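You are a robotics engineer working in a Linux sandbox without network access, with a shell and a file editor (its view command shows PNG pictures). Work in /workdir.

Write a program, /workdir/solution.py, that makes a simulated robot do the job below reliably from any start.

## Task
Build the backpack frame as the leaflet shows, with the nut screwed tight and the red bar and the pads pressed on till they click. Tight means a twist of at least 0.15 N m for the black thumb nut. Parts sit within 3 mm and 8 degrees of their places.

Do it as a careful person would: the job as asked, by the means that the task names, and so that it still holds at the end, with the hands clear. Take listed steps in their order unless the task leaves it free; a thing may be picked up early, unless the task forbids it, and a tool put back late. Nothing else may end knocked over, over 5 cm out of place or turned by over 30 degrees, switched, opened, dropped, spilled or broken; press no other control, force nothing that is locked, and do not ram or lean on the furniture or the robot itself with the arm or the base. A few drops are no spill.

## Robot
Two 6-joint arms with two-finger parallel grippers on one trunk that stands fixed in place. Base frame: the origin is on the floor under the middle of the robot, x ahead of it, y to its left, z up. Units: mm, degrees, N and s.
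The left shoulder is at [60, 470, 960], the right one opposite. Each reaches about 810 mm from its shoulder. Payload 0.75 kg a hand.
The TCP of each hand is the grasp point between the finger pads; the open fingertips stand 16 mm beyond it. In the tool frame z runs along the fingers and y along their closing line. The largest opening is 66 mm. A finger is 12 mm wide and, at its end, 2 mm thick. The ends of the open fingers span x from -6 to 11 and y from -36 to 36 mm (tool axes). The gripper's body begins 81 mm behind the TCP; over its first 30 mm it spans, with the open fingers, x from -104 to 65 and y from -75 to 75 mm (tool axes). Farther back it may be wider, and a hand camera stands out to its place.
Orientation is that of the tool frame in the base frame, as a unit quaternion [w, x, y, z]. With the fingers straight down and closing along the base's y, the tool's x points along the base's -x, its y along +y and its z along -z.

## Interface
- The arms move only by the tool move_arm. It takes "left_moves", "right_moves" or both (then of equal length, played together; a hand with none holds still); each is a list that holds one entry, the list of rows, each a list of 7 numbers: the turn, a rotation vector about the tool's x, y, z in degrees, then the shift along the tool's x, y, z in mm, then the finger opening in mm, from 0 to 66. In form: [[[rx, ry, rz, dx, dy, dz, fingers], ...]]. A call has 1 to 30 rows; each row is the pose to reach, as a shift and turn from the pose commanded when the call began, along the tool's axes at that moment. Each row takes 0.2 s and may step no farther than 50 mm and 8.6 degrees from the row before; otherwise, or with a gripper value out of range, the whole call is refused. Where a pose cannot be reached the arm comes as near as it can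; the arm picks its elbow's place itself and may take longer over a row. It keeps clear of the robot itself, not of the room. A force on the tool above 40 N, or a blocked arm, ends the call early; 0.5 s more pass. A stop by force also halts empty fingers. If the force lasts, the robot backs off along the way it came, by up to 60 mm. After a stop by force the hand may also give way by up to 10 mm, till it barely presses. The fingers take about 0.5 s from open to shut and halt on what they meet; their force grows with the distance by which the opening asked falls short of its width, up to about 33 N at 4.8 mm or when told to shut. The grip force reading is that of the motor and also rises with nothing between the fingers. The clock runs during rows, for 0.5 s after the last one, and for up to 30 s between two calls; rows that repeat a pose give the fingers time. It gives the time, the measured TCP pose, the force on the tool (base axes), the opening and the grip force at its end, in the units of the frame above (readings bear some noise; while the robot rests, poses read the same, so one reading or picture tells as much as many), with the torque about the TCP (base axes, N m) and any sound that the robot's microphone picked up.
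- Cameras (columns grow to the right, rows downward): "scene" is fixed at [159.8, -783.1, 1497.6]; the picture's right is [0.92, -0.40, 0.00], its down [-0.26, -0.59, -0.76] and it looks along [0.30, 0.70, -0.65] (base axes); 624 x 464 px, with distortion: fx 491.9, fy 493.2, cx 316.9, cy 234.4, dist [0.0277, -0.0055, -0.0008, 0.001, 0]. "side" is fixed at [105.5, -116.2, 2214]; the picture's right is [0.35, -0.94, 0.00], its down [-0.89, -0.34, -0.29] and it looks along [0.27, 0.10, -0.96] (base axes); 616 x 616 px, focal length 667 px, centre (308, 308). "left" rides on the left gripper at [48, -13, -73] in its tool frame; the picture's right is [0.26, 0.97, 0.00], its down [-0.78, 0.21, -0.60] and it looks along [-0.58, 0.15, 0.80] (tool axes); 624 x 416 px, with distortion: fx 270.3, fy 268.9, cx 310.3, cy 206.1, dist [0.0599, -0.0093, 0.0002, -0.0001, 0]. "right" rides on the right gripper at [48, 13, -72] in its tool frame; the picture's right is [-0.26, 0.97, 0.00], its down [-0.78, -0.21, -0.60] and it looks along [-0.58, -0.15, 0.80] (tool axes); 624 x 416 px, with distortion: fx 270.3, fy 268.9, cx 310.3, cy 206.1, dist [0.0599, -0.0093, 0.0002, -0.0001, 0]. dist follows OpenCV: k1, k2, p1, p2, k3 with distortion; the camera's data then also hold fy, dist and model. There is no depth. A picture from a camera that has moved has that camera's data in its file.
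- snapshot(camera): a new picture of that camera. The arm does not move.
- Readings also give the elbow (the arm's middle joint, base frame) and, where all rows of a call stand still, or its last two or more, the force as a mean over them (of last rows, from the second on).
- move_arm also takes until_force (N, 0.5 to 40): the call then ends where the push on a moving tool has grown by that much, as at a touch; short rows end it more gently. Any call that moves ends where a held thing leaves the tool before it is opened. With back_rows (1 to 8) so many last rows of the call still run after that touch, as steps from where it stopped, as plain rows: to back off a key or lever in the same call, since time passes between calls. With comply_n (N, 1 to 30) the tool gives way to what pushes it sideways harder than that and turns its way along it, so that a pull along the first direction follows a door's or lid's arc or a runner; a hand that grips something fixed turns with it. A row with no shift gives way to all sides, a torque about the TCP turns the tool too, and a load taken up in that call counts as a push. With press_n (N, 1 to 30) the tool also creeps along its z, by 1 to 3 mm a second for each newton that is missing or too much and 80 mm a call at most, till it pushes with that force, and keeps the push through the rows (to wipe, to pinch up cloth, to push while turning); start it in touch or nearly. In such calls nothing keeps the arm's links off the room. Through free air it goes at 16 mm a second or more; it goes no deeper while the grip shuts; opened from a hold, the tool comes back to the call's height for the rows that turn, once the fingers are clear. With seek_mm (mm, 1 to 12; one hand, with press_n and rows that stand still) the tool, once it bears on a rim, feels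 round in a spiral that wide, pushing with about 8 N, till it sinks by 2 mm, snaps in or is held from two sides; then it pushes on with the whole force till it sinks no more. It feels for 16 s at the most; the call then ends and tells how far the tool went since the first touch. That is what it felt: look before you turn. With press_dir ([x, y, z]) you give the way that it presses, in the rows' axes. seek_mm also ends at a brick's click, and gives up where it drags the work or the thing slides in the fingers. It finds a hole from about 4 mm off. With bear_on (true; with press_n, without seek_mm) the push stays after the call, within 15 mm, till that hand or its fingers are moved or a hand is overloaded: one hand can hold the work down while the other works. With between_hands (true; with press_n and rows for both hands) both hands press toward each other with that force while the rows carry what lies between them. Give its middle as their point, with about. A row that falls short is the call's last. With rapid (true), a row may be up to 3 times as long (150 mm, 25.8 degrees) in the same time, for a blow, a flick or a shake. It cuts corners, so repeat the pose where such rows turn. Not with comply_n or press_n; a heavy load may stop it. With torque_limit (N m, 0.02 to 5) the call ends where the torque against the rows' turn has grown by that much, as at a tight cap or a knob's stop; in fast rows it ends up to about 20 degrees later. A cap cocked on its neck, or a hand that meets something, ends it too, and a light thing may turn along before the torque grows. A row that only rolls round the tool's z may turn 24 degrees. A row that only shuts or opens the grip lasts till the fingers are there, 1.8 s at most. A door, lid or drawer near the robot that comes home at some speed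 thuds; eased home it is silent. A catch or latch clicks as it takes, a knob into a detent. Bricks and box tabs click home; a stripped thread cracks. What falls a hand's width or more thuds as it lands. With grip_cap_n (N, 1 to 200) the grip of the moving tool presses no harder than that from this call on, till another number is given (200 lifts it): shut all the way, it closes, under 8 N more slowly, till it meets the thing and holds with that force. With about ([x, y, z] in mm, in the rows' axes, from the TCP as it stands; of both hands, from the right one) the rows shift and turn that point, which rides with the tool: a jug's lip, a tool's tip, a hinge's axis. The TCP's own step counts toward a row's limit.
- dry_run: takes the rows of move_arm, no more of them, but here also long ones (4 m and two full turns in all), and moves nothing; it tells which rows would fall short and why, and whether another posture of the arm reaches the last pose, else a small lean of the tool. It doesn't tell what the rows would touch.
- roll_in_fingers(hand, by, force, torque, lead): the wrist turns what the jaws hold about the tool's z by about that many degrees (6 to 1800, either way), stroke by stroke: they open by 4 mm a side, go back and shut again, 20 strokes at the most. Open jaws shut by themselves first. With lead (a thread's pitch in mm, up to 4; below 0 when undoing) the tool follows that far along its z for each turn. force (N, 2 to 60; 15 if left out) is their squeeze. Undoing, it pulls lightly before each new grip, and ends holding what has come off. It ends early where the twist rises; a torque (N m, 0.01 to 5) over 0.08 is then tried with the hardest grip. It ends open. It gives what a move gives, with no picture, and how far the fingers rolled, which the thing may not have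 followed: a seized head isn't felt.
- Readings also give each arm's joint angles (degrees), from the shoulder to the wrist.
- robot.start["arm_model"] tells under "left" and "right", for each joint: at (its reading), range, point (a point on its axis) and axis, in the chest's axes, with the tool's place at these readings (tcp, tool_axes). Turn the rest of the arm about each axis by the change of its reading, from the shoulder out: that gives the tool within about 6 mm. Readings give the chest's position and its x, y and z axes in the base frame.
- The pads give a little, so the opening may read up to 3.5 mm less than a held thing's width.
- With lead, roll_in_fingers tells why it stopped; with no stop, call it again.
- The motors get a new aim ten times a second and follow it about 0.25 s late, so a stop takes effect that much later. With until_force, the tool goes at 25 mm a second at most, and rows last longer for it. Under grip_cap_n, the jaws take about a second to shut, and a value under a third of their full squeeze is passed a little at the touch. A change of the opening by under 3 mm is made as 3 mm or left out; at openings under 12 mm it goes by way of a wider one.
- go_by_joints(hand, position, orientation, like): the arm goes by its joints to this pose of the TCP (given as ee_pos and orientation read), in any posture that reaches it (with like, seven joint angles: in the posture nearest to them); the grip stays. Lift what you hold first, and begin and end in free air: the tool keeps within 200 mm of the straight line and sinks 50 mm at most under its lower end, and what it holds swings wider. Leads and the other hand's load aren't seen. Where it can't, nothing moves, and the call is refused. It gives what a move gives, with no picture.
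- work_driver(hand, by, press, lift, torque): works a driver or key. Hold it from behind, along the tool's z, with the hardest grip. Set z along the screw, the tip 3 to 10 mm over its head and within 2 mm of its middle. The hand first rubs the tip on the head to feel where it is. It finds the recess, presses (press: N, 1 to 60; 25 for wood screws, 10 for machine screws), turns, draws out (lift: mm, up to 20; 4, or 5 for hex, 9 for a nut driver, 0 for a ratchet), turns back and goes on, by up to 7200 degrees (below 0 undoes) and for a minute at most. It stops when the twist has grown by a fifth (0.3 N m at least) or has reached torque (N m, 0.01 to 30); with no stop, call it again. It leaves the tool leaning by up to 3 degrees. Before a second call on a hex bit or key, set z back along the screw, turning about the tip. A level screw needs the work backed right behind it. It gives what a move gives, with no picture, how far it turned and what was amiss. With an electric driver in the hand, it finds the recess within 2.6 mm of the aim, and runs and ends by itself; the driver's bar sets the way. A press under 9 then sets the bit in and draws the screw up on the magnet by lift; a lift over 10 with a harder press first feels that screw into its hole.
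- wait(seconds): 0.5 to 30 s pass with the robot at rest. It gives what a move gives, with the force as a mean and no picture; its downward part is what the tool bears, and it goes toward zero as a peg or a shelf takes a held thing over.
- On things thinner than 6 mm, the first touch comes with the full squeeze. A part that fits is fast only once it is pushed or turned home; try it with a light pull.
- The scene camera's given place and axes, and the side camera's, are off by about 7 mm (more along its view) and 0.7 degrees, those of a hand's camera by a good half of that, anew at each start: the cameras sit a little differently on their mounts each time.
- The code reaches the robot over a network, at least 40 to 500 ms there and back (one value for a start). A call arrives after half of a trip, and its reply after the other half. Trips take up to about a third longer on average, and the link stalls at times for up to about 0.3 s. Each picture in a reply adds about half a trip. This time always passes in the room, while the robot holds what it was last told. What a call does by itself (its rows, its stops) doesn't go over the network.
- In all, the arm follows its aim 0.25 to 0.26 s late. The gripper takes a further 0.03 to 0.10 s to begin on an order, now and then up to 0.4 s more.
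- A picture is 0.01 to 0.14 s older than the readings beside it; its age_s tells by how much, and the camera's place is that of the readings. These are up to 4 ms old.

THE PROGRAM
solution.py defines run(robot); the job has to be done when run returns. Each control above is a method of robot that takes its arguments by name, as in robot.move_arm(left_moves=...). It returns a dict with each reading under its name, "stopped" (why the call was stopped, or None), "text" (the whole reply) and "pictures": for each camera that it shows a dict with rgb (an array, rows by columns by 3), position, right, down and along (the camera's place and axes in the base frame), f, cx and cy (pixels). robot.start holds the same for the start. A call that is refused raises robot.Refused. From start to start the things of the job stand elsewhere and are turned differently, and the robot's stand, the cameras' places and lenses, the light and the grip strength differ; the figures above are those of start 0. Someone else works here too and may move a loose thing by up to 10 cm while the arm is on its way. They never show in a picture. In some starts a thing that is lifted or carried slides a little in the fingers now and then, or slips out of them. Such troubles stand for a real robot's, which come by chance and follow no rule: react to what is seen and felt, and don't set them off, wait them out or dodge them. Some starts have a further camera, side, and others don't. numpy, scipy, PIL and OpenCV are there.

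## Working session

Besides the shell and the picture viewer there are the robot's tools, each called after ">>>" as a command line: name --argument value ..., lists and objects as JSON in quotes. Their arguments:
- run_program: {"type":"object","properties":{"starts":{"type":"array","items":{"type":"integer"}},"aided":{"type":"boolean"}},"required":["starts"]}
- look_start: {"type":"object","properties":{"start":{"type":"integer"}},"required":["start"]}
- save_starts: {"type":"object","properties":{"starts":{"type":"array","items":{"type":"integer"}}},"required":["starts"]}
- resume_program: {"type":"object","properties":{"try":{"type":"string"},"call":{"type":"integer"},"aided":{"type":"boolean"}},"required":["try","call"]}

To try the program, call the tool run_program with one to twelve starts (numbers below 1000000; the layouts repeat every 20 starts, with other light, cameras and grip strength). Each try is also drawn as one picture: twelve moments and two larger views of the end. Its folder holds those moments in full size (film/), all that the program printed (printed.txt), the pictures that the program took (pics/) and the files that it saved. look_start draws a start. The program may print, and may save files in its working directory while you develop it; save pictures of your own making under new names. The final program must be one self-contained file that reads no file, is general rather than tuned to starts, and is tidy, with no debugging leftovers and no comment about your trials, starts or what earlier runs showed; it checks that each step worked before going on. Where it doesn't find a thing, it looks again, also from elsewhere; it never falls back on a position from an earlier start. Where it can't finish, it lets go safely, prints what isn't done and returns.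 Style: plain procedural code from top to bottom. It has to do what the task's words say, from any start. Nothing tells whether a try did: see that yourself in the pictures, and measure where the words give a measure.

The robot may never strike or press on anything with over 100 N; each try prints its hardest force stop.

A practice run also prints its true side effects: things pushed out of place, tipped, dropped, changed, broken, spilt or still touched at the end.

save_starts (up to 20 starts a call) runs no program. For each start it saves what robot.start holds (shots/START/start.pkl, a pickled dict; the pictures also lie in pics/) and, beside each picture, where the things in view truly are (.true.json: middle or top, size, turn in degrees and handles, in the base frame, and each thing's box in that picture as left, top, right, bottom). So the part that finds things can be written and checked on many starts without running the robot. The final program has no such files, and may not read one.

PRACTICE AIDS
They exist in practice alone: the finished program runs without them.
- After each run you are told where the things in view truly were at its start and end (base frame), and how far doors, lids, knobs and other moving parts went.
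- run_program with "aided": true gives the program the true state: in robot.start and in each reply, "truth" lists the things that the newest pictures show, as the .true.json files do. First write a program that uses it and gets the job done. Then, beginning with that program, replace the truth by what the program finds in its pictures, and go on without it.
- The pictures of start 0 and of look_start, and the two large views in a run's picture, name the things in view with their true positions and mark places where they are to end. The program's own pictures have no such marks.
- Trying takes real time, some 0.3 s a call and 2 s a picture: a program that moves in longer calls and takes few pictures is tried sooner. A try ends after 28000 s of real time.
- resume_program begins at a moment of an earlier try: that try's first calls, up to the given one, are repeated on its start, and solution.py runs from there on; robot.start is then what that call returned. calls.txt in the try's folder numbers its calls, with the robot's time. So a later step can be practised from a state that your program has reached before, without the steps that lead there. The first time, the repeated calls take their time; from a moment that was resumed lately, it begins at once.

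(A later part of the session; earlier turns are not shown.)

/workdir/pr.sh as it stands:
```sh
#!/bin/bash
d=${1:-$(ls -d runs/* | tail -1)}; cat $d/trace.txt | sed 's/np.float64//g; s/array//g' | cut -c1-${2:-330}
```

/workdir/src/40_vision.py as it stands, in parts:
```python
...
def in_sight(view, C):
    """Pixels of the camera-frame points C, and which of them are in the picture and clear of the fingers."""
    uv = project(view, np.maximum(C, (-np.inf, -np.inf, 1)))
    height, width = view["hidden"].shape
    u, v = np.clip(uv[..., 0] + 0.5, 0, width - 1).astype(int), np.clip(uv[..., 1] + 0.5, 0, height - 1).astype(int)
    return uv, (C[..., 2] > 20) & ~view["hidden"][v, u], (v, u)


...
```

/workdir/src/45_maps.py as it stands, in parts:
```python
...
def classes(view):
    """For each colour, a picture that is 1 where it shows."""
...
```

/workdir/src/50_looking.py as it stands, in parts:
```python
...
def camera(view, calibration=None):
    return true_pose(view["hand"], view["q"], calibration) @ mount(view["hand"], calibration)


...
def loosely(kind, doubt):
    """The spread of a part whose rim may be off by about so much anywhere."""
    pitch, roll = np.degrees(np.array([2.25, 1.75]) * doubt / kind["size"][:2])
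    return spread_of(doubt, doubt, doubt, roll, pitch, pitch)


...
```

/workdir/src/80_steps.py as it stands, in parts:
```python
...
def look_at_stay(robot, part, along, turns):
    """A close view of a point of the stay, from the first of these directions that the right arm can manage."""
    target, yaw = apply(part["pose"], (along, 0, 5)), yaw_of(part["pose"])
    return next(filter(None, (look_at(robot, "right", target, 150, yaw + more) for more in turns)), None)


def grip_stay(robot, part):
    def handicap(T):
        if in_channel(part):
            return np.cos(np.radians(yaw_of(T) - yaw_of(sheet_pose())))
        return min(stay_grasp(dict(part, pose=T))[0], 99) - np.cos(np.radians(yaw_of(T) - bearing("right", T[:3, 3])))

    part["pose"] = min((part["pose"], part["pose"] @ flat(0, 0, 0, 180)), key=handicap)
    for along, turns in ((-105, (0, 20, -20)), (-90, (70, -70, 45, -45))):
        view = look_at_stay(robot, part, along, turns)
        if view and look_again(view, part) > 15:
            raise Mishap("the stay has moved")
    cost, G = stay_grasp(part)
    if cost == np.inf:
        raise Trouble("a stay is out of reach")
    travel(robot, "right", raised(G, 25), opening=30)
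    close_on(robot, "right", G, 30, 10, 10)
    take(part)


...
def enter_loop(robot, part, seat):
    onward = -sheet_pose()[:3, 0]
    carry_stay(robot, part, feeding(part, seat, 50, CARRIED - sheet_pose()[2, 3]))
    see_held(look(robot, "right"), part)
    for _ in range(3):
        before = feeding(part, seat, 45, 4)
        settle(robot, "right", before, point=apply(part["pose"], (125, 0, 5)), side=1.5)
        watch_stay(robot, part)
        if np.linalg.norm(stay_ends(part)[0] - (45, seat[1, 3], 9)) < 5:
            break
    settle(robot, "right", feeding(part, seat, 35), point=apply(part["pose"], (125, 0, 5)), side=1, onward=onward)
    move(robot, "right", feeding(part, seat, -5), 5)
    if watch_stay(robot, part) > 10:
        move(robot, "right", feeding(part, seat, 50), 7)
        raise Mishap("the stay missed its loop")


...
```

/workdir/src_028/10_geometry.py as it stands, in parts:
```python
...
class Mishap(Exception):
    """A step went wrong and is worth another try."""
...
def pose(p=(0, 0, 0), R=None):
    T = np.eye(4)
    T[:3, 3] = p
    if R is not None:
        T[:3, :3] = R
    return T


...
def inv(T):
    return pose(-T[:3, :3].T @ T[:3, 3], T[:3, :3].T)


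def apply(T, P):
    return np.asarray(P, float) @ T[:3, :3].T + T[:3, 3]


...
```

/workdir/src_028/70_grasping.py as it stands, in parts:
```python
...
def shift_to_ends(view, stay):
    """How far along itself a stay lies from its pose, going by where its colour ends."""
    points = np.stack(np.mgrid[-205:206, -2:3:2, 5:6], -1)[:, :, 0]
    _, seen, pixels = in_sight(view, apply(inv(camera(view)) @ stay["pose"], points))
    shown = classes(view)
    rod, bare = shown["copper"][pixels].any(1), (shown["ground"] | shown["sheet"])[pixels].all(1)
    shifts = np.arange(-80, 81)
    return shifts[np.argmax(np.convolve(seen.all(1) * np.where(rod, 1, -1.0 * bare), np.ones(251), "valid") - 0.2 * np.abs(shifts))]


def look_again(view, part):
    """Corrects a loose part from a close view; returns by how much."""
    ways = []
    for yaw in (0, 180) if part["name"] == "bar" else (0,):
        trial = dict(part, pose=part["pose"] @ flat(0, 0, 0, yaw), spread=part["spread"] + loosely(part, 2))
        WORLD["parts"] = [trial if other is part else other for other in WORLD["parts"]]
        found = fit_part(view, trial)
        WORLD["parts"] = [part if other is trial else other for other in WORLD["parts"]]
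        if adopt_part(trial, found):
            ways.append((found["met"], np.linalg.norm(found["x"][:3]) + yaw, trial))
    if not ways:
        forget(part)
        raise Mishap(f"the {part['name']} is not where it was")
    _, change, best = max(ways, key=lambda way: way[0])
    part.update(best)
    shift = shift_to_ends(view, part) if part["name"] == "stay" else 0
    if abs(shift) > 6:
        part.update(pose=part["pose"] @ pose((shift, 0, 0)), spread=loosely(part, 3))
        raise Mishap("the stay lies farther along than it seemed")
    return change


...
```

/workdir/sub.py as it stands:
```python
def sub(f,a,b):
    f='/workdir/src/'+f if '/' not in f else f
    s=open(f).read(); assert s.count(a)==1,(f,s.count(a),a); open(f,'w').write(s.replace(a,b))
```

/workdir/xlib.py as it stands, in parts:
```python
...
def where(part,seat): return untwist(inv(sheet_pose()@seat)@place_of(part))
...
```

```bash
cd /workdir; python - <<'EOF'
from sub import sub
sub('70_grasping.py','''    """How far along itself a stay lies from its pose, going by where its colour ends."""
    points = np.stack(np.mgrid[-205:206, -2:3:2, 5:6], -1)[:, :, 0]
    _, seen, pixels = in_sight(view, apply(inv(camera(view)) @ stay["pose"], points))
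    shown = classes(view)
    rod, bare = shown["copper"][pixels].any(1), (shown["ground"] | shown["sheet"])[pixels].all(1)
    shifts = np.arange(-80, 81)
    return shifts[np.argmax(np.convolve(seen.all(1) * np.where(rod, 1, -1.0 * bare), np.ones(251), "valid") - 0.2 * np.abs(shifts))]
''','''    """How far along itself a stay lies from its pose, going by where its colour ends; the nearer end counts most."""
    points = apply(inv(camera(view)) @ stay["pose"], np.stack(np.mgrid[-205:206, -2:3:2, 5:6], -1)[:, :, 0])
    (_, seen, pixels), shown = in_sight(view, points), classes(view)
    rod, bare = shown["copper"][pixels].any(1), (shown["ground"] | shown["sheet"])[pixels].all(1)
    votes = np.where(rod, 1, -1.0 * bare) * seen.all(1) * np.minimum(170 / np.linalg.norm(points[:, 1], axis=1), 1) ** 4
    shifts = np.arange(-80, 81)
    return shifts[np.argmax(np.convolve(votes, np.ones(251), "valid") - 0.3 * np.abs(shifts))]
''')
sub('70_grasping.py','''    if abs(shift) > 6:
        part.update(pose=part["pose"] @ pose((shift, 0, 0)), spread=loosely(part, 3))
        raise Mishap("the stay lies farther along than it seemed")
    return change
''','''    if abs(shift) > 6:
        part.update(pose=part["pose"] @ pose((shift, 0, 0)), spread=loosely(part, 3))
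    return max(change, abs(shift))
''')
sub('80_steps.py','''        view = look_at_stay(robot, part, along, turns)
        if view and look_again(view, part) > 15:
            raise Mishap("the stay has moved")
''','''        for _ in range(3):
            view = look_at_stay(robot, part, along, turns)
            if not view or look_again(view, part) <= 6:
                break
''')
EOF
./mk.sh none.py; cat none.py; cat dev_start.py | head -80; cat mk.sh
```

```text
import pickle, time, base64, zlib, traceback
np.set_printoptions(suppress=True,linewidth=170,precision=1,floatmode='fixed',sign=' ')
TN={'stay':'frame stay','bar':'top bar','plate':'hip plate','nut':'thumb nut','lumbar pad':'lumbar','shoulder pad':'shoulder','sheet':'frame sheet'}
TRACE=open('trace.txt','w',buffering=1); _print=print
def print(*a):
    _print(*a,file=TRACE)
    if str(a[0]).startswith(('Try','Stop','The','Trace')): _print(*a)
class Rec:
    def __init__(s,robot): s.r=robot; s.start=robot.start; s.Refused=robot.Refused; s.log=[]; s.n=globals().get('CALL0',0); s.truth=None; s.t=0; s.F=None; s.tq=[]
    def __getattr__(s,name):
        def f(**k):
            try: rep=getattr(s.r,name)(**k)
            except s.r.Refused as e: print('   < REFUSED',name,e); s.n+=1; raise
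            s.n+=1; s.t=rep.get('t',s.t)
            if name=='snapshot': s.truth=rep.get('truth'); s.log.append((s.n,name,k,dict(rep),state(False)))
            else:
                s.tq.append(rep['left_wrist_torque'][2])
                s.F={h:np.array(rep[h+'_force']) for h in HANDS}
                x=[l for l in rep['text'].split('\n') if not l.startswith(('left_','right_','chest','t:','left joints','right joints')) and l.strip()]
                if globals().get('VERBOSE'): note(dict(rep,heard='')); h=VERBOSE; print('      .',s.n,name,'w',rep[h+'_gripper_width'],'gf',rep[h+'_gripper_force'],'tcp',(inv(sheet_pose())@tool(h))[:3,3],'q5 %.0f'%ARM[h]['read'][5],'F',s.F[h],'tq',rep[h+'_wrist_torque'])
                if x or rep.get('stopped'): print('   <',s.n,name,x,'w',rep['left_gripper_width'],rep['right_gripper_width'])
            return rep
        return f
def state(full=True):
    W={k:v for k,v in WORLD.items() if k!='views' and (full or k in('x','P','parts'))}
    A={h:dict(a) for h,a in ARM.items()}
    keep=[(p,p.pop('shape')) for p in WORLD.get('parts',[])]
    try: return pickle.dumps((W,A))
    finally:
        for p,sh in keep: p['shape']=sh
def check(name):
    pickle.dump((R.n,state()),open(f'state_{name}.pkl','wb')); print('checkpoint',name,R.n,'t',R.t)
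def restore(robot):
    W,A=pickle.loads(zlib.decompress(base64.b64decode(STATE))); WORLD.update(W); ARM.update(A); WORLD['views']=[]
    for p in WORLD['parts']: p.update(KINDS[p['name']])
def tru(name): return ' '.join('%s/%s/%s'%([round(c) for c in t['centre']],round(t.get('yaw',0)),t.get('tilt')) for t in (R.truth or []) if TN[name] in t['name'])
def pp(T): return '%s/%.1f/%.1f'%(T[:3,3],yaw_of(T),tilt_of(T))
def brief(f): return 'none' if not f else '%d %.2f %s'%(f['met'],f['share'],f['x'])
def trace(name,after=None,before=None):
    g=globals(); f=g[name]
    def w(*a,**k):
        if before: before(*a,**k)
        r=f(*a,**k)
        if after: after(r,*a,**k)
        return r
    g[name]=w
LAST={}
trace('fit_sheet',lambda r,*a: LAST.update(sheet=r)); trace('fit_part',lambda r,*a: LAST.update(part=r))
trace('see_sheet',lambda r,*a: print('   %d sheet'%R.n,r,brief(LAST.get('sheet')),'->',WORLD['x'][SHEET_AT],tru('sheet')))
trace('see_held',lambda r,v,p: print('   %d held'%R.n,r,brief(LAST['part']),'X',p['pose'][:3,3],p['pose'][:2,2]*57,'w',ARM[p['hand']]['width'],'|',tru(p['name']) if p['name']!='stay' else ''))
trace('look_again',lambda r,v,p: print('   %d again'%R.n,p['name'],brief(LAST['part']),'%.1f'%r,pp(p['pose']),'|',tru(p['name'])))
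trace('seated',lambda r,rb,p,s: print('   %d seated'%R.n,brief(LAST['part']),r,'|',tru(p['name'])))
trace('watch_stay',lambda r,rb,p: print('   %d stay'%R.n,brief(LAST['part']),*stay_ends(p),'F',R.F['right']))
trace('see_both',lambda r,rb,p,s: print('      off',offset(p,s)))
trace('slide',before=lambda rb,P: print('  slide',P[0],P[-1],len(P)))
trace('close_on',lambda r,rb,h,G,o,ab,w: print('   %d grip'%R.n,'miss',np.array(miss_of(h,G)),'open',o,'lean %.0f'%(180-tilt_of(G)),'w',ARM[h]['width'],'q5 %.0f'%ARM[h]['read'][5]))
trace('lower',lambda r,rb,p,s,*a: print('   %d lowered'%R.n,offset(p,s),'F',R.F['left'],'q5 %.0f'%ARM['left']['read'][5]))
trace('turn_nut',lambda r,rb,f,s,*a: print('   %d turned %s'%(R.n,r),' '.join('%.2f'%t for t in R.tq[-6:-1] if f>5),'q5 %.0f'%ARM['left']['read'][5],'tcp',(inv(sheet_pose())@tool('left'))[:3,3]))
trace('release',before=lambda rb,p,*a: print('   %d release'%R.n,pp(inv(sheet_pose())@place_of(p))))
trace('lay_down',lambda r,rb,p,*a: print('  laid down',p['name'],pp(p['pose'])))
trace('search_sheet',before=lambda *a: print('  search sheet'))
trace('survey',lambda r,rb,h,names,*a: print('  survey',h,len(r),*['\n     %s %s %.2f'%(p['name'],pp(p['pose']),p['score']) for p in WORLD['parts'] if p['name'] in names and p['state']=='loose']))
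def _job(rb,step,*a):
    if step is fit_next: WORLD['job']=8-len(a[0]); print('====',a[0][0][0]); check('job%d'%WORLD['job'])
    if step is put_sheet_back: WORLD['job']=8; check('job8')
trace('persist',before=_job)
real_run=run
def run(robot):
    global R
    R=Rec(robot)
    try:
        if 'STATE' not in globals(): real_run(R)
        else:
            restore(R); note(R.start)
            if 'main' in globals(): main(R)
            else:
                for k in range(WORLD['job'],globals().get('UNTIL',8)): persist(R,fit_next,JOBS[k:])
                if 'UNTIL' not in globals(): persist(R,put_sheet_back); persist(R,withdraw)
    except Exception: print(traceback.format_exc())
    finally: pickle.dump(R.log,open('log.pkl','wb'))
#!/bin/bash
# usage: mk.sh [exp.py [state.pkl]]
cat src/*.py > solution.py
if [ -n "$2" ]; then python - "$2" >> solution.py <<'P'
import pickle,sys,zlib,base64
n,s=pickle.load(open(sys.argv[1],'rb')); print('CALL0=%d\nSTATE=%r'%(n,base64.b64encode(zlib.compress(s)))); print('resume at call',n,file=sys.stderr)
P
fi
if [ -n "$1" ]; then cat dev_start.py $1 >> solution.py; fi
python -m py_compile solution.py
```

>>> run_program --starts '[61,63,64,65,66,67,71,73]' --aided true

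```text
start 61: the program ran to its end; ended at 1020 s after 491 calls; force stops 0; side effects: none; picture: runs/035_start61/film.png
truly, at the start (base frame, mm): frame stay middle [492.0, -385.0, 761.0], turned 98.0 degrees; frame stay middle [500.0, -445.0, 761.0], turned 98.0 degrees; teal hip plate middle [580.0, 350.0, 758.0], turned -90.0 degrees; red top bar middle [585.0, 265.0, 756.0], turned -90.0 degrees; black thumb nut middle [387.0, 148.0, 746.0], turned -114.0 degrees; shoulder pad middle [448.0, 353.0, 757.0], turned -90.0 degrees; shoulder pad middle [382.0, 424.0, 749.0], turned -1.0 degrees; lumbar pad middle [363.0, 218.0, 758.0], turned 67.0 degrees; pad board middle [520.0, 305.0, 748.0], turned -90.0 degrees; backpack frame sheet middle [520.0, 30.0, 755.0], turned -90.0 degrees
truly, at the end (base frame, mm): frame stay middle [456.0, 40.0, 749.0], turned -180.0 degrees; frame stay middle [581.0, 41.0, 749.0], turned -180.0 degrees; teal hip plate middle [518.0, 111.0, 759.0], turned -90.0 degrees; red top bar middle [518.0, -93.0, 752.0], turned -90.0 degrees; black thumb nut middle [519.0, 111.0, 768.0], turned 28.0 degrees; shoulder pad middle [545.0, -33.0, 753.0], turned 90.0 degrees; shoulder pad middle [491.0, -33.0, 753.0], turned 90.0 degrees; lumbar pad middle [519.0, 47.0, 755.0], turned 90.0 degrees; stay board middle [496.0, -416.0, 750.0], turned -82.0 degrees; pad board middle [520.0, 305.0, 748.0], turned -90.0 degrees; backpack frame sheet middle [519.0, 29.0, 755.0], turned -90.0 degrees; teal cord lock barrel middle [660.0, -695.0, 764.0], turned -90.0 degrees
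Trying again: the shoulder pad is not where it was
The frame is built.

start 63: the program ran to its end; ended at 975 s after 491 calls; force stops 0; side effects: none; picture: runs/035_start63/film.png
truly, at the start (base frame, mm): frame stay middle [594.0, -353.0, 761.0], turned 97.0 degrees; frame stay middle [602.0, -413.0, 761.0], turned 97.0 degrees; teal hip plate middle [598.0, 373.0, 758.0], turned -89.0 degrees; red top bar middle [604.0, 288.0, 756.0], turned -89.0 degrees; black thumb nut middle [496.0, 251.0, 754.0], turned 126.0 degrees; shoulder pad middle [466.0, 373.0, 757.0], turned -89.0 degrees; shoulder pad middle [403.0, 372.0, 757.0], turned -89.0 degrees; lumbar pad middle [420.0, 277.0, 759.0], turned 1.0 degrees; backpack frame sheet middle [520.0, 30.0, 755.0], turned -90.0 degrees; pad board middle [539.0, 327.0, 748.0], turned -89.0 degrees
truly, at the end (base frame, mm): frame stay middle [457.0, 39.0, 749.0], turned -179.0 degrees; frame stay middle [580.0, 41.0, 749.0], turned -179.0 degrees; teal hip plate middle [517.0, 110.0, 759.0], turned -90.0 degrees; red top bar middle [520.0, -94.0, 752.0], turned -89.0 degrees; black thumb nut middle [517.0, 110.0, 768.0], turned -82.0 degrees; shoulder pad middle [492.0, -34.0, 753.0], turned 91.0 degrees; shoulder pad middle [546.0, -33.0, 753.0], turned 91.0 degrees; lumbar pad middle [518.0, 46.0, 755.0], turned 91.0 degrees; pad board middle [539.0, 327.0, 748.0], turned -89.0 degrees; stay board middle [598.0, -384.0, 750.0], turned -83.0 degrees; backpack frame sheet middle [518.0, 28.0, 755.0], turned -89.0 degrees; teal cord lock barrel middle [660.0, -695.0, 764.0], turned -90.0 degrees
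Trying again: the plate did not drop over its key
The frame is built.

start 64: the program ran to its end; ended at 1102 s after 573 calls; force stops 0; side effects: none; picture: runs/035_start64/film.png
truly, at the start (base frame, mm): frame stay middle [575.0, -406.0, 761.0], turned 115.0 degrees; frame stay middle [600.0, -460.0, 761.0], turned 115.0 degrees; teal hip plate middle [580.0, 300.0, 758.0], turned -90.0 degrees; red top bar middle [585.0, 215.0, 756.0], turned -90.0 degrees; black thumb nut middle [468.0, 193.0, 754.0], turned 90.0 degrees; shoulder pad middle [449.0, 335.0, 757.0], turned 113.0 degrees; shoulder pad middle [355.0, 360.0, 754.0], turned -53.0 degrees; lumbar pad middle [373.0, 142.0, 756.0], turned -175.0 degrees; backpack frame sheet middle [520.0, -20.0, 755.0], turned -90.0 degrees; pad board middle [520.0, 255.0, 748.0], turned -90.0 degrees
truly, at the end (base frame, mm): frame stay middle [446.0, -8.0, 749.0], turned 179.0 degrees; frame stay middle [570.0, -11.0, 749.0], turned 179.0 degrees; teal hip plate middle [509.0, 62.0, 759.0], turned -92.0 degrees; red top bar middle [505.0, -142.0, 752.0], turned -91.0 degrees; black thumb nut middle [510.0, 62.0, 768.0], turned 177.0 degrees; shoulder pad middle [534.0, -83.0, 753.0], turned -91.0 degrees; shoulder pad middle [480.0, -82.0, 753.0], turned 89.0 degrees; lumbar pad middle [508.0, -2.0, 755.0], turned -91.0 degrees; pad board middle [520.0, 255.0, 748.0], turned -90.0 degrees; stay board middle [588.0, -434.0, 750.0], turned -65.0 degrees
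The frame is built.

start 65: the program ran to its end; ended at 1091 s after 573 calls; force stops 0; side effects: none; picture: runs/035_start65/film.png
truly, at the start (base frame, mm): frame stay middle [577.0, -288.0, 761.0], turned 105.0 degrees; frame stay middle [593.0, -346.0, 761.0], turned 105.0 degrees; teal hip plate middle [630.0, 400.0, 758.0], turned -90.0 degrees; red top bar middle [635.0, 315.0, 756.0], turned -90.0 degrees; black thumb nut middle [518.0, 293.0, 754.0], turned 90.0 degrees; shoulder pad middle [498.0, 403.0, 757.0], turned -90.0 degrees; shoulder pad middle [428.0, 396.0, 757.0], turned -22.0 degrees; lumbar pad middle [450.0, 308.0, 759.0], turned 0.0 degrees; pad board middle [570.0, 355.0, 748.0], turned -90.0 degrees; backpack frame sheet middle [570.0, 80.0, 755.0], turned -90.0 degrees
truly, at the end (base frame, mm): frame stay middle [503.0, 93.0, 749.0], turned 178.0 degrees; frame stay middle [627.0, 89.0, 749.0], turned 178.0 degrees; teal hip plate middle [567.0, 161.0, 759.0], turned -93.0 degrees; red top bar middle [560.0, -43.0, 752.0], turned -92.0 degrees; black thumb nut middle [567.0, 161.0, 768.0], turned -122.0 degrees; shoulder pad middle [535.0, 18.0, 753.0], turned 88.0 degrees; shoulder pad middle [589.0, 16.0, 753.0], turned 88.0 degrees; lumbar pad middle [565.0, 97.0, 755.0], turned 89.0 degrees; pad board middle [570.0, 355.0, 748.0], turned -90.0 degrees; stay board middle [585.0, -318.0, 750.0], turned -75.0 degrees; backpack frame sheet middle [564.0, 79.0, 755.0], turned -92.0 degrees; teal cord lock barrel middle [710.0, -645.0, 764.0], turned -90.0 degrees
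Trying again: the stay missed its loop
Trying again: the stay missed its loop
The frame is built.

start 66: the program ran to its end; ended at 1224 s after 640 calls; force stops 0; side effects: none; picture: runs/035_start66/film.png
truly, at the start (base frame, mm): frame stay middle [554.0, -297.0, 761.0], turned 107.0 degrees; frame stay middle [572.0, -354.0, 761.0], turned 107.0 degrees; teal hip plate middle [580.0, 400.0, 758.0], turned -90.0 degrees; red top bar middle [596.0, 326.0, 756.0], turned 77.0 degrees; black thumb nut middle [461.0, 337.0, 754.0], turned -48.0 degrees; shoulder pad middle [448.0, 403.0, 757.0], turned -90.0 degrees; shoulder pad middle [377.0, 370.0, 757.0], turned -23.0 degrees; lumbar pad middle [381.0, 283.0, 759.0], turned 175.0 degrees; pad board middle [520.0, 355.0, 748.0], turned -90.0 degrees; backpack frame sheet middle [520.0, 80.0, 755.0], turned -90.0 degrees
truly, at the end (base frame, mm): frame stay middle [453.0, 93.0, 749.0], turned 179.0 degrees; frame stay middle [577.0, 90.0, 749.0], turned 178.0 degrees; teal hip plate middle [517.0, 162.0, 759.0], turned -92.0 degrees; red top bar middle [511.0, -42.0, 752.0], turned -92.0 degrees; black thumb nut middle [517.0, 162.0, 768.0], turned 96.0 degrees; shoulder pad middle [486.0, 19.0, 753.0], turned -92.0 degrees; shoulder pad middle [540.0, 17.0, 753.0], turned -92.0 degrees; lumbar pad middle [515.0, 98.0, 755.0], turned -92.0 degrees; pad board middle [521.0, 381.0, 748.0], turned -96.0 degrees; stay board middle [563.0, -327.0, 750.0], turned -73.0 degrees; backpack frame sheet middle [514.0, 80.0, 755.0], turned -92.0 degrees; teal cord lock barrel middle [660.0, -645.0, 764.0], turned -90.0 degrees
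Trying again: the stay missed its loop
Trying again: the stay missed its loop
Trying again: the stay missed its loop
Trying again: the stay missed its loop
Trying again: the stay missed its loop
Trying again: the stay missed its loop
Trying again: the stay missed its loop
Trying again: the bar is not where it was
Trying again: the plate is not where it was
Trying again: the nut is not where it was
Trying again: the lumbar pad is not where it was
Trying again: the shoulder pad is not where it was
Trying again: the shoulder pad is not where it was
The frame is built.

start 67: the program ran to its end; ended at 1043 s after 523 calls; force stops 0; side effects: none; picture: runs/035_start67/film.png
truly, at the start (base frame, mm): frame stay middle [484.0, -421.0, 761.0], turned 90.0 degrees; frame stay middle [484.0, -481.0, 761.0], turned 90.0 degrees; teal hip plate middle [530.0, 300.0, 758.0], turned -90.0 degrees; red top bar middle [535.0, 215.0, 756.0], turned -90.0 degrees; black thumb nut middle [418.0, 193.0, 754.0], turned 90.0 degrees; shoulder pad middle [398.0, 303.0, 757.0], turned -90.0 degrees; shoulder pad middle [306.0, 375.0, 749.0], turned 45.0 degrees; lumbar pad middle [350.0, 208.0, 759.0], turned 0.0 degrees; backpack frame sheet middle [470.0, -20.0, 755.0], turned -90.0 degrees; pad board middle [470.0, 255.0, 748.0], turned -90.0 degrees; leaflet middle [708.0, -82.0, 873.0], turned -80.0 degrees
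truly, at the end (base frame, mm): frame stay middle [402.0, -9.0, 749.0], turned 180.0 degrees; frame stay middle [525.0, -10.0, 749.0], turned 180.0 degrees; teal hip plate middle [464.0, 60.0, 759.0], turned -91.0 degrees; red top bar middle [462.0, -143.0, 752.0], turned -90.0 degrees; black thumb nut middle [464.0, 61.0, 768.0], turned -175.0 degrees; shoulder pad middle [489.0, -84.0, 753.0], turned 90.0 degrees; shoulder pad middle [435.0, -83.0, 753.0], turned 90.0 degrees; lumbar pad middle [463.0, -3.0, 755.0], turned 90.0 degrees; stay board middle [484.0, -452.0, 750.0], turned -90.0 degrees; pad board middle [470.0, 255.0, 748.0], turned -90.0 degrees; backpack frame sheet middle [463.0, -21.0, 755.0], turned -90.0 degrees; teal cord lock barrel middle [610.0, -745.0, 764.0], turned -90.0 degrees
The frame is built.

start 71: the program ran to its end; ended at 721 s after 420 calls; force stops 0; side effects: none; picture: runs/035_start71/film.png
truly, at the start (base frame, mm): frame stay middle [475.0, -302.0, 761.0], turned 96.0 degrees; frame stay middle [481.0, -362.0, 761.0], turned 96.0 degrees; teal hip plate middle [530.0, 400.0, 758.0], turned -90.0 degrees; red top bar middle [523.0, 265.0, 756.0], turned 92.0 degrees; black thumb nut middle [454.0, 333.0, 754.0], turned 166.0 degrees; shoulder pad middle [405.0, 391.0, 757.0], turned 93.0 degrees; shoulder pad middle [338.0, 479.0, 749.0], turned -21.0 degrees; lumbar pad middle [332.0, 302.0, 759.0], turned -63.0 degrees; backpack frame sheet middle [470.0, 80.0, 755.0], turned -90.0 degrees; pad board middle [470.0, 355.0, 748.0], turned -90.0 degrees
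truly, at the end (base frame, mm): frame stay middle [401.0, 91.0, 749.0], turned 180.0 degrees; frame stay middle [525.0, 90.0, 749.0], turned 180.0 degrees; teal hip plate middle [463.0, 161.0, 759.0], turned -91.0 degrees; red top bar middle [462.0, -43.0, 752.0], turned -90.0 degrees; black thumb nut middle [463.0, 161.0, 768.0], turned -94.0 degrees; shoulder pad middle [489.0, 17.0, 753.0], turned 89.0 degrees; shoulder pad middle [435.0, 17.0, 753.0], turned -91.0 degrees; lumbar pad middle [463.0, 97.0, 755.0], turned -90.0 degrees; pad board middle [470.0, 355.0, 748.0], turned -90.0 degrees; stay board middle [478.0, -333.0, 750.0], turned -84.0 degrees; backpack frame sheet middle [462.0, 79.0, 755.0], turned -90.0 degrees; teal cord lock barrel middle [610.0, -645.0, 764.0], turned -90.0 degrees; red cord lock barrel middle [670.0, -645.0, 764.0], turned -90.0 degrees; barrel block middle [670.0, -645.0, 746.0], turned -90.0 degrees
The frame is built.

start 73: the program ran to its end; ended at 960 s after 480 calls; force stops 0; side effects: none; picture: runs/035_start73/film.png
truly, at the start (base frame, mm): frame stay middle [591.0, -419.0, 761.0], turned 68.0 degrees; frame stay middle [568.0, -475.0, 761.0], turned 68.0 degrees; teal hip plate middle [580.0, 300.0, 758.0], turned -90.0 degrees; red top bar middle [584.0, 185.0, 756.0], turned -73.0 degrees; black thumb nut middle [460.0, 214.0, 754.0], turned -97.0 degrees; shoulder pad middle [448.0, 303.0, 757.0], turned -90.0 degrees; shoulder pad middle [393.0, 350.0, 756.0], turned -73.0 degrees; lumbar pad middle [376.0, 181.0, 759.0], turned -100.0 degrees; pad board middle [520.0, 255.0, 748.0], turned -90.0 degrees; backpack frame sheet middle [520.0, -20.0, 755.0], turned -90.0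 degrees
truly, at the end (base frame, mm): frame stay middle [457.0, -14.0, 749.0], turned -180.0 degrees; frame stay middle [582.0, -13.0, 749.0], turned -179.0 degrees; teal hip plate middle [519.0, 57.0, 759.0], turned -90.0 degrees; red top bar middle [520.0, -146.0, 752.0], turned -90.0 degrees; black thumb nut middle [519.0, 58.0, 768.0], turned -15.0 degrees; shoulder pad middle [547.0, -86.0, 753.0], turned 90.0 degrees; shoulder pad middle [493.0, -87.0, 753.0], turned 90.0 degrees; lumbar pad middle [519.0, -6.0, 755.0], turned -90.0 degrees; pad board middle [520.0, 255.0, 748.0], turned -90.0 degrees; stay board middle [579.0, -448.0, 750.0], turned -112.0 degrees
The frame is built.
```

```bash
cd /workdir; ./pr.sh runs/035_start66 200 | sed -n 1,150p
```

```text
  survey left 4 
     bar [ 595.4  332.1  746.9]/166.9/2.2 0.95 
     plate [ 579.6  405.9  754.2]/0.2/0.8 0.98 
     lumbar pad [ 380.9  287.6  747.9]/85.0/0.5 0.82 
     shoulder pad [ 446.8  408.0  747.6]/90.2/1.8 0.93 
     shoulder pad [ 376.1  374.5  747.8]/157.1/3.1 0.76 
     nut [ 460.1  342.4  748.3]/0.0/1.8 0.90
  survey right 4 
     stay [ 575.6 -348.4  757.1]/16.9/0.6 0.96 
     stay [ 558.2 -290.9  756.9]/16.9/0.6 0.94
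==== stay
checkpoint job0 43 t 97.2
   47 again stay 98 0.85 [ 0.3 -0.8  0.6 -0.0 -0.2  0.2] 1.0 [ 558.7 -291.6  757.4]/17.1/0.4 | [554, -297, 761]/107/90 [572, -354, 761]/107/90
   49 again stay 86 0.99 [ 0.2 -0.2  0.6 -0.0  0.2  0.3] 0.7 [ 558.9 -291.7  758.0]/17.4/0.6 | [554, -297, 761]/107/90 [572, -354, 761]/107/90
   55 grip miss [ 0.8  1.3  0.5] open 30 lean 21 w 8.3 q5 35
   59 held True 48 1.00 [-0.8  0.2 -0.9  0.0  0.3 -0.0] X [-84.1   0.2  51.6] [-20.4  -0.0] w 8.5 | 
   62 sheet True 355 0.99 [ 0.2 -0.8 -0.1 -0.1 -0.0 -0.0] -> [522.3  85.6 743.1 -89.9] [520, 80, 755]/-90/0
   62 stay 32 0.82 [-0.5  1.9  0.8  0.0 -0.3  0.1] [ 44.6 -63.3  11.4] [294.6 -61.4  10.8] F [-3.3 -1.3  3.5]
   70 sheet True 383 0.99 [-16.2   4.5   0.2  -0.0  -0.0  -0.9] -> [526.8 101.9 743.1 -90.8] [525, 96, 755]/-91/0
   70 stay 36 0.83 [ 0.3  0.1 -1.1  0.0 -0.3 -0.6] [ 15.1 -60.8   4.1] [265.1 -60.7   5.3] F [-6.1 -6.7  4.1]
Trying again: the stay missed its loop
  slide [526.8 101.9 -90.8] [ 486.8   61.9 -110.8] 5
   77 sheet True 348 0.96 [ 0.0 -0.3  0.3 -0.0 -0.0 -0.0] -> [526.6 101.9 743.2 -90.8] [525, 96, 755]/-91/0
   80 grip miss [ 1.2  1.5  0.2] open 32 lean 0 w 19.4 q5 56
   85 sheet True 341 1.00 [ 0.4 -0.8 -0.1 -0.0  0.0 -0.1] -> [ 486.4   61.4  743.2 -110.2] [484, 56, 755]/-110/0
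   90 held True 50 1.00 [-0.7 -1.9  1.8 -0.0 -0.1  0.2] X [-83.8  -0.0  49.8] [-19.8  -0.0] w 8.5 | 
   95 sheet True 356 0.99 [-0.2 -0.0  0.0 -0.0  0.0 -0.0] -> [ 486.5   61.5  743.2 -110.2] [484, 56, 755]/-110/0
   95 stay 35 0.88 [ 0.5  1.7 -0.8  0.0  0.2 -0.1] [ 44.8 -64.8   6.9] [294.8 -64.1  10.0] F [-3.5 -3.5  3.5]
   99 sheet True 389 0.99 [-21.0   3.4   0.2   0.0  -0.0  -1.1] -> [ 496.9   80.1  743.2 -111.3] [494, 75, 755]/-111/0
   99 stay 35 0.77 [ 0.0 -0.6 -0.2 -0.0 -0.1 -0.0] [ 17.2 -63.7   4.4] [267.1 -59.6   6.1] F [-3.5 -5.8  2.9]
Trying again: the stay missed its loop
   106 held True 53 1.00 [-0.4 -1.3  1.4 -0.0 -0.6  0.0] X [-84.0  -0.3  49.3] [-19.5  -0.0] w 8.5 | 
   109 sheet True 357 0.99 [-0.3  0.1  0.1  0.0  0.0 -0.0] -> [ 497.0   80.3  743.2 -111.3] [494, 75, 755]/-112/0
   109 stay 36 0.88 [-0.2  1.4  0.4  0.0 -0.1  0.1] [ 45.5 -63.9   8.5] [295.5 -63.1  10.4] F [-3.9 -4.1  2.8]
   115 sheet True 388 0.99 [-21.1   2.8  -0.0   0.0   0.0  -1.2] -> [ 507.2   98.9  743.2 -112.6] [505, 93, 755]/-113/0
   115 stay 34 0.74 [ 0.0  0.2 -0.1  0.0 -0.1 -0.2] [ 18.0 -63.5   4.1] [268.0 -58.7   6.2] F [-5.3 -6.1  2.8]
Trying again: the stay missed its loop
   122 held True 53 1.00 [ 0.2 -1.3  1.5 -0.0 -0.7  0.1] X [-84.6  -0.3  47.7] [-18.6  -0.0] w 8.5 | 
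   126 sheet True 363 0.99 [-0.3 -0.5 -0.2 -0.0  0.1 -0.2] -> [ 506.9   99.1  743.2 -112.7] [505, 94, 755]/-113/0
   126 stay 35 0.88 [-0.1  2.0  0.1  0.0 -0.1  0.1] [ 45.4 -62.7   9.6] [295.4 -61.7  10.4] F [-3.2 -3.2  3.5]
   133 sheet True 371 0.98 [-9.0  2.0  0.0 -0.0 -0.0 -0.5] -> [ 512.1  106.6  743.2 -113.2] [510, 101, 756]/-113/0
   133 stay 30 0.73 [ 0.0  0.0 -0.3  0.0 -0.0 -0.1] [  4.9 -61.8   4.9] [254.9 -60.3   7.2] F [-3.8 -6.8  4.1]
   135 sheet True 372 0.98 [-0.2  0.1  0.0  0.0 -0.0  0.0] -> [ 512.2  106.8  743.2 -113.2] [510, 101, 755]/-113/0
   135 stay 51 0.87 [ 0.3 -0.6 -1.5 -0.0 -0.8  0.2] [-52.5 -63.4   6.8] [197.5 -62.6   4.8] F [-4.7 -6.6  3.2]
   137 sheet True 371 0.98 [-0.0  0.0 -0.0  0.0 -0.0  0.0] -> [ 512.2  106.8  743.2 -113.2] [510, 101, 755]/-113/0
   137 stay 71 0.91 [ 0.6  0.1  0.0  0.0 -0.2 -0.1] [-98.0 -62.6   3.5] [152.0 -62.6   4.7] F [-5.2 -8.2  2.0]
   139 sheet True 369 0.97 [-0.5  0.1 -0.2 -0.0  0.0  0.0] -> [ 512.6  107.2  743.2 -113.2] [510, 102, 755]/-113/0
   139 stay 64 0.85 [ 0.1 -0.3  0.5 -0.0 -0.4  0.1] [-136.5  -63.2    1.1] [113.5 -61.8   4.5] F [ -5.9 -10.5   4.3]
   139 release [-11.5 -62.5  -2.2]/-179.7/0.8
   143 sheet True 281 0.98 [-0.6  0.3 -0.0 -0.0  0.0 -0.0] -> [ 513.1  107.5  743.2 -113.2] [510, 102, 755]/-113/0
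   143 again stay 67 1.00 [ 1.2 -0.9 -0.6 -0.0  0.5 -0.1] 1.6 [ 460.9  143.0  740.4]/67.1/1.3 | [458, 137, 749]/157/90 [572, -354, 761]/107/90
==== stay
checkpoint job1 143 t 283.5
  slide [ 513.1  107.5 -113.2] [ 503.1   67.5 -118.2] 5
   146 sheet True 340 0.94 [ 0.7 -0.4 -0.1 -0.0  0.0  0.0] -> [ 512.4  107.0  743.2 -113.2] [510, 102, 755]/-113/0
   149 grip miss [ 1.1  1.0  0.1] open 32 lean 0 w 19.4 q5 82
   154 sheet True 343 0.99 [-0.5 -1.1 -0.1 -0.0  0.0  0.1] -> [ 503.9   70.7  743.2 -117.6] [501, 65, 755]/-118/0
   158 again stay 103 0.89 [-0.5 -1.1 -0.4 -0.0 -0.2  0.1] 1.3 [ 575.5 -349.5  756.7]/17.0/0.5 | [452, 105, 749]/152/90 [572, -354, 761]/107/90
   160 again stay 87 0.99 [ 1.5  0.0  1.2  0.0  0.4  0.5] 1.9 [ 576.8 -349.1  757.8]/17.4/0.9 | [452, 105, 749]/152/90 [572, -354, 761]/107/90
   167 grip miss [ 1.0  0.3  0.2] open 30 lean 20 w 8.5 q5 -14
   171 held True 49 1.00 [-1.6 -0.2  0.2  0.0 -0.2 -0.3] X [-84.2  -0.2  52.0] [-20.1   0.0] w 8.5 | 
   176 sheet True 311 0.98 [-0.4  0.5 -0.2  0.0  0.1  0.1] -> [ 504.2   70.6  743.2 -117.5] [501, 65, 755]/-118/0
   176 stay 36 0.90 [ 0.5  0.8 -1.4  0.0  0.2 -0.0] [ 44.5  62.3   6.6] [ 294.4   61.0    9.6] F [-3.2 -2.3  2.4]
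   181 sheet True 289 0.97 [-14.6  -1.2  -0.2  -0.0   0.1   1.2] -> [ 509.7   84.0  743.2 -116.3] [507, 78, 755]/-117/0
   181 stay 34 0.80 [ 0.2 -0.2 -0.6 -0.0 -0.2 -0.2] [ 10.5  62.4   3.8] [ 260.4   57.0    5.3] F [-5.3 -4.9  1.4]
Trying again: the stay missed its loop
  slide [ 509.7   84.0 -116.3] [ 429.7   94.0 -121.3] 10
   188 sheet True 341 0.95 [ 4.8 -1.2  0.0 -0.0 -0.0 -0.0] -> [ 506.7   80.2  743.2 -116.3] [504, 74, 755]/-117/0
   194 grip miss [ 0.7  0.7  0.1] open 32 lean 0 w 19.4 q5 83
   199 sheet True 337 0.99 [-0.3 -0.1 -0.2 -0.0  0.0  0.1] -> [ 427.9   93.1  743.2 -121.3] [426, 88, 755]/-122/0
   204 held True 50 1.00 [-1.0 -0.5  0.2 -0.0  1.0  0.1] X [-83.3  -0.3  53.2] [-21.0  -0.0] w 8.5 | 
   208 sheet True 344 0.98 [-0.2  0.1 -0.1  0.0  0.0  0.1] -> [ 428.1   93.2  743.2 -121.2] [426, 88, 755]/-122/0
   208 stay 33 0.87 [-0.6  1.0  0.7  0.0 -0.4 -0.0] [ 45.2  61.6  11.3] [ 295.2   61.7   10.2] F [-3.1 -3.7  2.6]
   214 sheet True 317 0.99 [-19.0  -0.2   0.1   0.0  -0.0   0.9] -> [ 437.7  109.6  743.2 -120.3] [435, 104, 756]/-121/0
   214 stay 36 0.82 [ 0.0  0.4 -0.1  0.0 -0.1 -0.3] [ 16.2  63.1   4.0] [ 266.2   59.1    6.2] F [-6.3 -8.5  6.0]
Trying again: the stay missed its loop
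   221 held True 51 1.00 [ 0.5 -1.2  1.4 -0.0 -0.4  0.2] X [-83.9  -0.3  51.4] [-20.1   0.0] w 8.5 | 
   225 sheet True 339 0.98 [ 0.2 -0.1 -0.2  0.0  0.0  0.0] -> [ 437.4  109.5  743.2 -120.2] [435, 104, 755]/-121/0
   225 stay 32 0.85 [-0.9  0.7  1.3  0.0 -0.4  0.4] [ 46.5  60.1  10.6] [ 296.5   62.0    9.7] F [-3.7 -3.8  2.9]
   228 sheet True 294 0.99 [-15.1  -2.6  -0.0   0.0   0.0   2.9] -> [ 442.7  123.9  743.2 -117.3] [441, 118, 756]/-118/0
   228 stay 40 0.88 [ 0.1  1.7 -0.8  0.0 -0.1  0.1] [ 16.2  65.1   3.6] [ 266.0   54.2    6.2] F [ -6.4 -10.4   6.9]
Trying again: the stay missed its loop
   235 held True 51 1.00 [ 0.9 -1.4  2.4 -0.0 -0.9 -0.1] X [-85.0   0.5  48.8] [-18.7   0.0] w 8.5 | 
   238 sheet True 338 0.98 [-0.2 -0.2 -0.3  0.0  0.1 -0.1] -> [ 442.5  124.1  743.2 -117.4] [441, 119, 755]/-118/0
   238 stay 32 0.80 [ 0.4  0.7 -0.8  0.0  0.1 -0.1] [ 43.9  61.1   7.2] [ 293.9   61.5    9.7] F [-2.3 -1.9  2.0]
   241 sheet True 298 0.98 [-13.3  -3.8   0.0  -0.0   0.0   2.6] -> [ 445.2  137.6  743.2 -114.8] [444, 132, 756]/-115/0
   241 stay 35 0.82 [ 0.3  1.8 -1.2  0.0 -0.2  0.3] [ 12.5  64.5   3.3] [ 262.4   56.8    5.1] F [-6.8 -9.2  6.4]
Trying again: the stay missed its loop
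  slide [ 445.2  137.6 -114.8] [ 435.2  127.6 -119.8] 2
   248 sheet True 315 0.95 [11.7  1.7 -0.0  0.0  0.0 -0.4] -> [ 441.5  126.6  743.2 -115.1] [441, 121, 755]/-115/0
  search sheet
   251 sheet True 227 0.95 [-0.9  1.2 -0.1  0.0  0.0  0.1] -> [ 442.6  126.6  743.2 -115.0] [441, 121, 755]/-115/0
   256 held True 54 1.00 [-0.3 -2.4  4.1 -0.0 -1.2 -0.4] X [-86.0   0.3  46.6] [-17.5  -0.0] w 8.5 | 
   259 sheet True 337 0.97 [ 0.4 -0.4  0.0  0.0 -0.0 -0.1] -> [ 442.1  126.6  743.2 -115.1] [441, 121, 755]/-115/0
   259 stay 33 0.84 [ 0.7  0.4 -1.1  0.0  0.2  0.1] [ 43.8  60.6   6.5] [ 293.8   62.5    9.4] F [ 0.8  0.4  3.4]
   266 sheet True 327 0.98 [-11.8  -0.5  -0.3   0.0   0.0   1.1] -> [ 446.5  137.3  743.2 -114.0] [445, 132, 755]/-115/0
   266 stay 34 0.79 [ 0.0  0.6 -0.3  0.0 -0.2 -0.5] [  8.6  62.8   5.0] [ 258.5   55.9    6.9] F [-5.9 -5.0  1.3]
   268 sheet True 327 0.98 [-0.3  0.1 -0.0  0.0 -0.0 -0.1] -> [ 446.7  137.6  743.2 -114.1] [445, 132, 755]/-115/0
   268 stay 52 0.86 [-0.1 -0.6 -0.8 -0.0 -0.6  0.5] [-52.2  62.1   7.1] [ 197.8   64.8    5.4] F [-5.1 -5.5  3.1]
   270 sheet True 326 0.98 [-0.0 -0.0 -0.0  0.0 -0.0  0.0] -> [ 446.7  137.6  743.2 -114.1] [445, 132, 755]/-114/0
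   270 stay 73 0.92 [ 0.3 -0.4  0.1 -0.0 -0.4 -0.1] [-98.5  61.3   4.3] [ 151.5   60.7    5.5] F [-6.9 -9.6  2.0]
   272 sheet True 326 0.96 [-1.1  2.2 -0.0  0.0 -0.0  0.8] -> [ 449.1  137.8  743.2 -113.2] [448, 132, 755]/-114/0
   272 stay 67 0.91 [ 0.1  0.1  0.6  0.0 -0.3  0.2] [-136.3   61.9    2.6] [ 113.7   61.0    4.7] F [ 1.3 -0.8  2.5]
   272 release [-11.2  61.5  -1.4]/179.8/0.5
   276 sheet True 221 0.98 [-0.5  0.2  1.0 -0.1  0.1 -0.1] -> [ 449.3  137.9  743.2 -113.3] [448, 132, 755]/-114/0
   276 again stay 69 1.00 [ 1.3 -0.1 -0.5  0.0  0.6 -0.0] 1.4 [ 510.6  125.0  741.3]/66.5/1.1 | [396, 168, 749]/156/90 [508, 119, 749]/156/90
==== bar
checkpoint job2 276 t 541.5
Trying again: the bar is not where it was
  survey left 2 
     bar [ 592.8  350.7  747.0]/160.9/1.9 0.93
   289 again bar 118 0.76 [ 0.4 -0.4 -0.3 -2.1 -0.6 -0.1] 0.8 [ 593.0  350.0  746.8]/160.8/1.2 | [593, 343, 756]/70/0
   293 grip miss [ 0.6 -0.5  0.2] open 50 lean 0 w 32.6 q5 2
   295 held True 142 0.87 [-0.3  0.2 -0.4  0.5 -0.0 -0.0] X [ 3.6 -0.2 21.6] [-0.3  0.5] w 32.6 | [592, 345, 799]/71/0
   298 sheet True 66 0.99 [-0.6 -0.1  0.1 -0.0  0.0  0.1] -> [ 449.5  138.2  743.2 -113.2] [448, 132, 755]/-114/0
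   298 held True 140 0.87 [-0.1 -0.4 -4.8 -0.5  0.2  0.4] X [  3.5   0.2  26.4] [-0.0 -0.1] w 32.6 | [399, 18, 797]/-114/1
      off [ 0.9 -3.0 45.0 -0.7  0.1  0.1]
   300 sheet True 73 0.96 [ 0.5  0.5  0.1  0.0 -0.0 -0.0] -> [ 449.5  137.8  743.3 -113.2] [448, 132, 755]/-114/0
   300 held True 133 0.84 [-0.0  0.1 -0.0  0.0  0.1 -0.2] X [  3.5   0.1  26.4] [ 0.0 -0.0] w 32.6 | [398, 21, 767]/-114/0
      off [-0.7  0.5 14.8 -0.0  0.0 -0.2]
   310 lowered [ 1.3 -0.1  4.9 -0.0 -0.3  0.2] F [-0.1 -0.1  9.0] q5 147
   < 311 move_arm ['heard: snap'] w 32.6 65.9
   311 release [ 122.1    1.2    3.4]/90.2/0.4
==== plate
checkpoint job3 313 t 619.1
Trying again: the plate is not where it was
  survey left 2 
     plate [ 583.2  424.9  755.4]/174.2/0.8 0.98
   325 again plate 176 1.00 [-0.2  0.4 -0.1 -0.4  0.3 -0.0] 0.5 [ 583.4  424.4  755.3]/174.2/0.3 | [585, 418, 758]/-96/0
   328 grip miss [ 1.7  1.9  0.4] open 64 lean 0 w 46.7 q5 -3
   330 held True 178 0.98 [ 0.0  0.1 -0.2 -0.4  0.1 -0.2] X [ 1.6 -0.1 10.9] [ 0.2 -0.4] w 46.7 | [584, 420, 801]/-96/1
   333 sheet True 86 0.74 [ 0.2  0.8 -0.1  0.0 -0.0  0.3] -> [ 450.1  137.4  743.2 -113.0] [448, 132, 755]/-113/0
   333 held True 177 0.97 [-0.1  0.0 -0.0 -0.1 -0.0 -0.0] X [ 1.5 -0.1 11.0] [ 0.2 -0.6] w 46.7 | [481, 207, 793]/-114/0
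      off [ 0.1  0.5 33.8 -0.2 -0.3 -0.4]
   335 sheet True 88 0.74 [ 0.1 -0.3 -0.3  0.0  0.0 -0.1] -> [ 449.9  137.4  743.1 -113.0] [448, 132, 755]/-113/0
   335 held True 179 0.98 [ 0.0 -0.0  0.0  0.1 -0.0  0.0] X [ 1.5 -0.1 10.9] [ 0.2 -0.5] w 46.7 | [481, 207, 779]/-113/0
      off [ 0.5  0.0 19.7  0.2 -0.3  0.1]
   339 sheet True 89 0.69 [-0.1 -0.2 -0.1 -0.0 -0.0  0.5] -> [ 449.7  137.6  743.1 -112.5] [448, 132, 755]/-113/0
   339 held True 182 1.00 [-0.0 -0.0  0.0  0.1 -0.0  0.0] X [ 1.5 -0.1 10.9] [ 0.1 -0.4] w 46.7 | [481, 207, 768]/-113/0
      off [-0.5 -0.1  8.4  0.3 -0.1 -0.2]
   346 lowered [-0.1 -0.2  0.4  0.3 -0.0  0.1] F [-1.3  0.6  6.4] q5 -12
   346 release [-82.2   0.1  13.4]/-89.9/0.3
   350 sheet True 149 0.90 [ 0.5 -0.3 -0.3 -0.0 -0.0 -0.5] -> [ 449.4  137.3  743.1 -113.0] [448, 132, 755]/-113/0
   350 seated 139 1.00 [ 0.9 -0.2  0.4 -0.9 -0.4  0.4] [ 0.7 -0.4  0.8 -0.6 -0.4  0.4] | [481, 208, 759]/-113/0
==== nut
checkpoint job4 350 t 685.2
Trying again: the nut is not where it was
  survey left 2 
     nut [ 459.7  374.1  747.6]/0.0/1.3 0.86
   361 again nut 26 0.97 [-0.4  0.6  1.0  0.8 -1.3  0.0] 1.2 [ 459.3  374.6  748.6]/0.0/0.3 | [460, 369, 754]/-54/0
```

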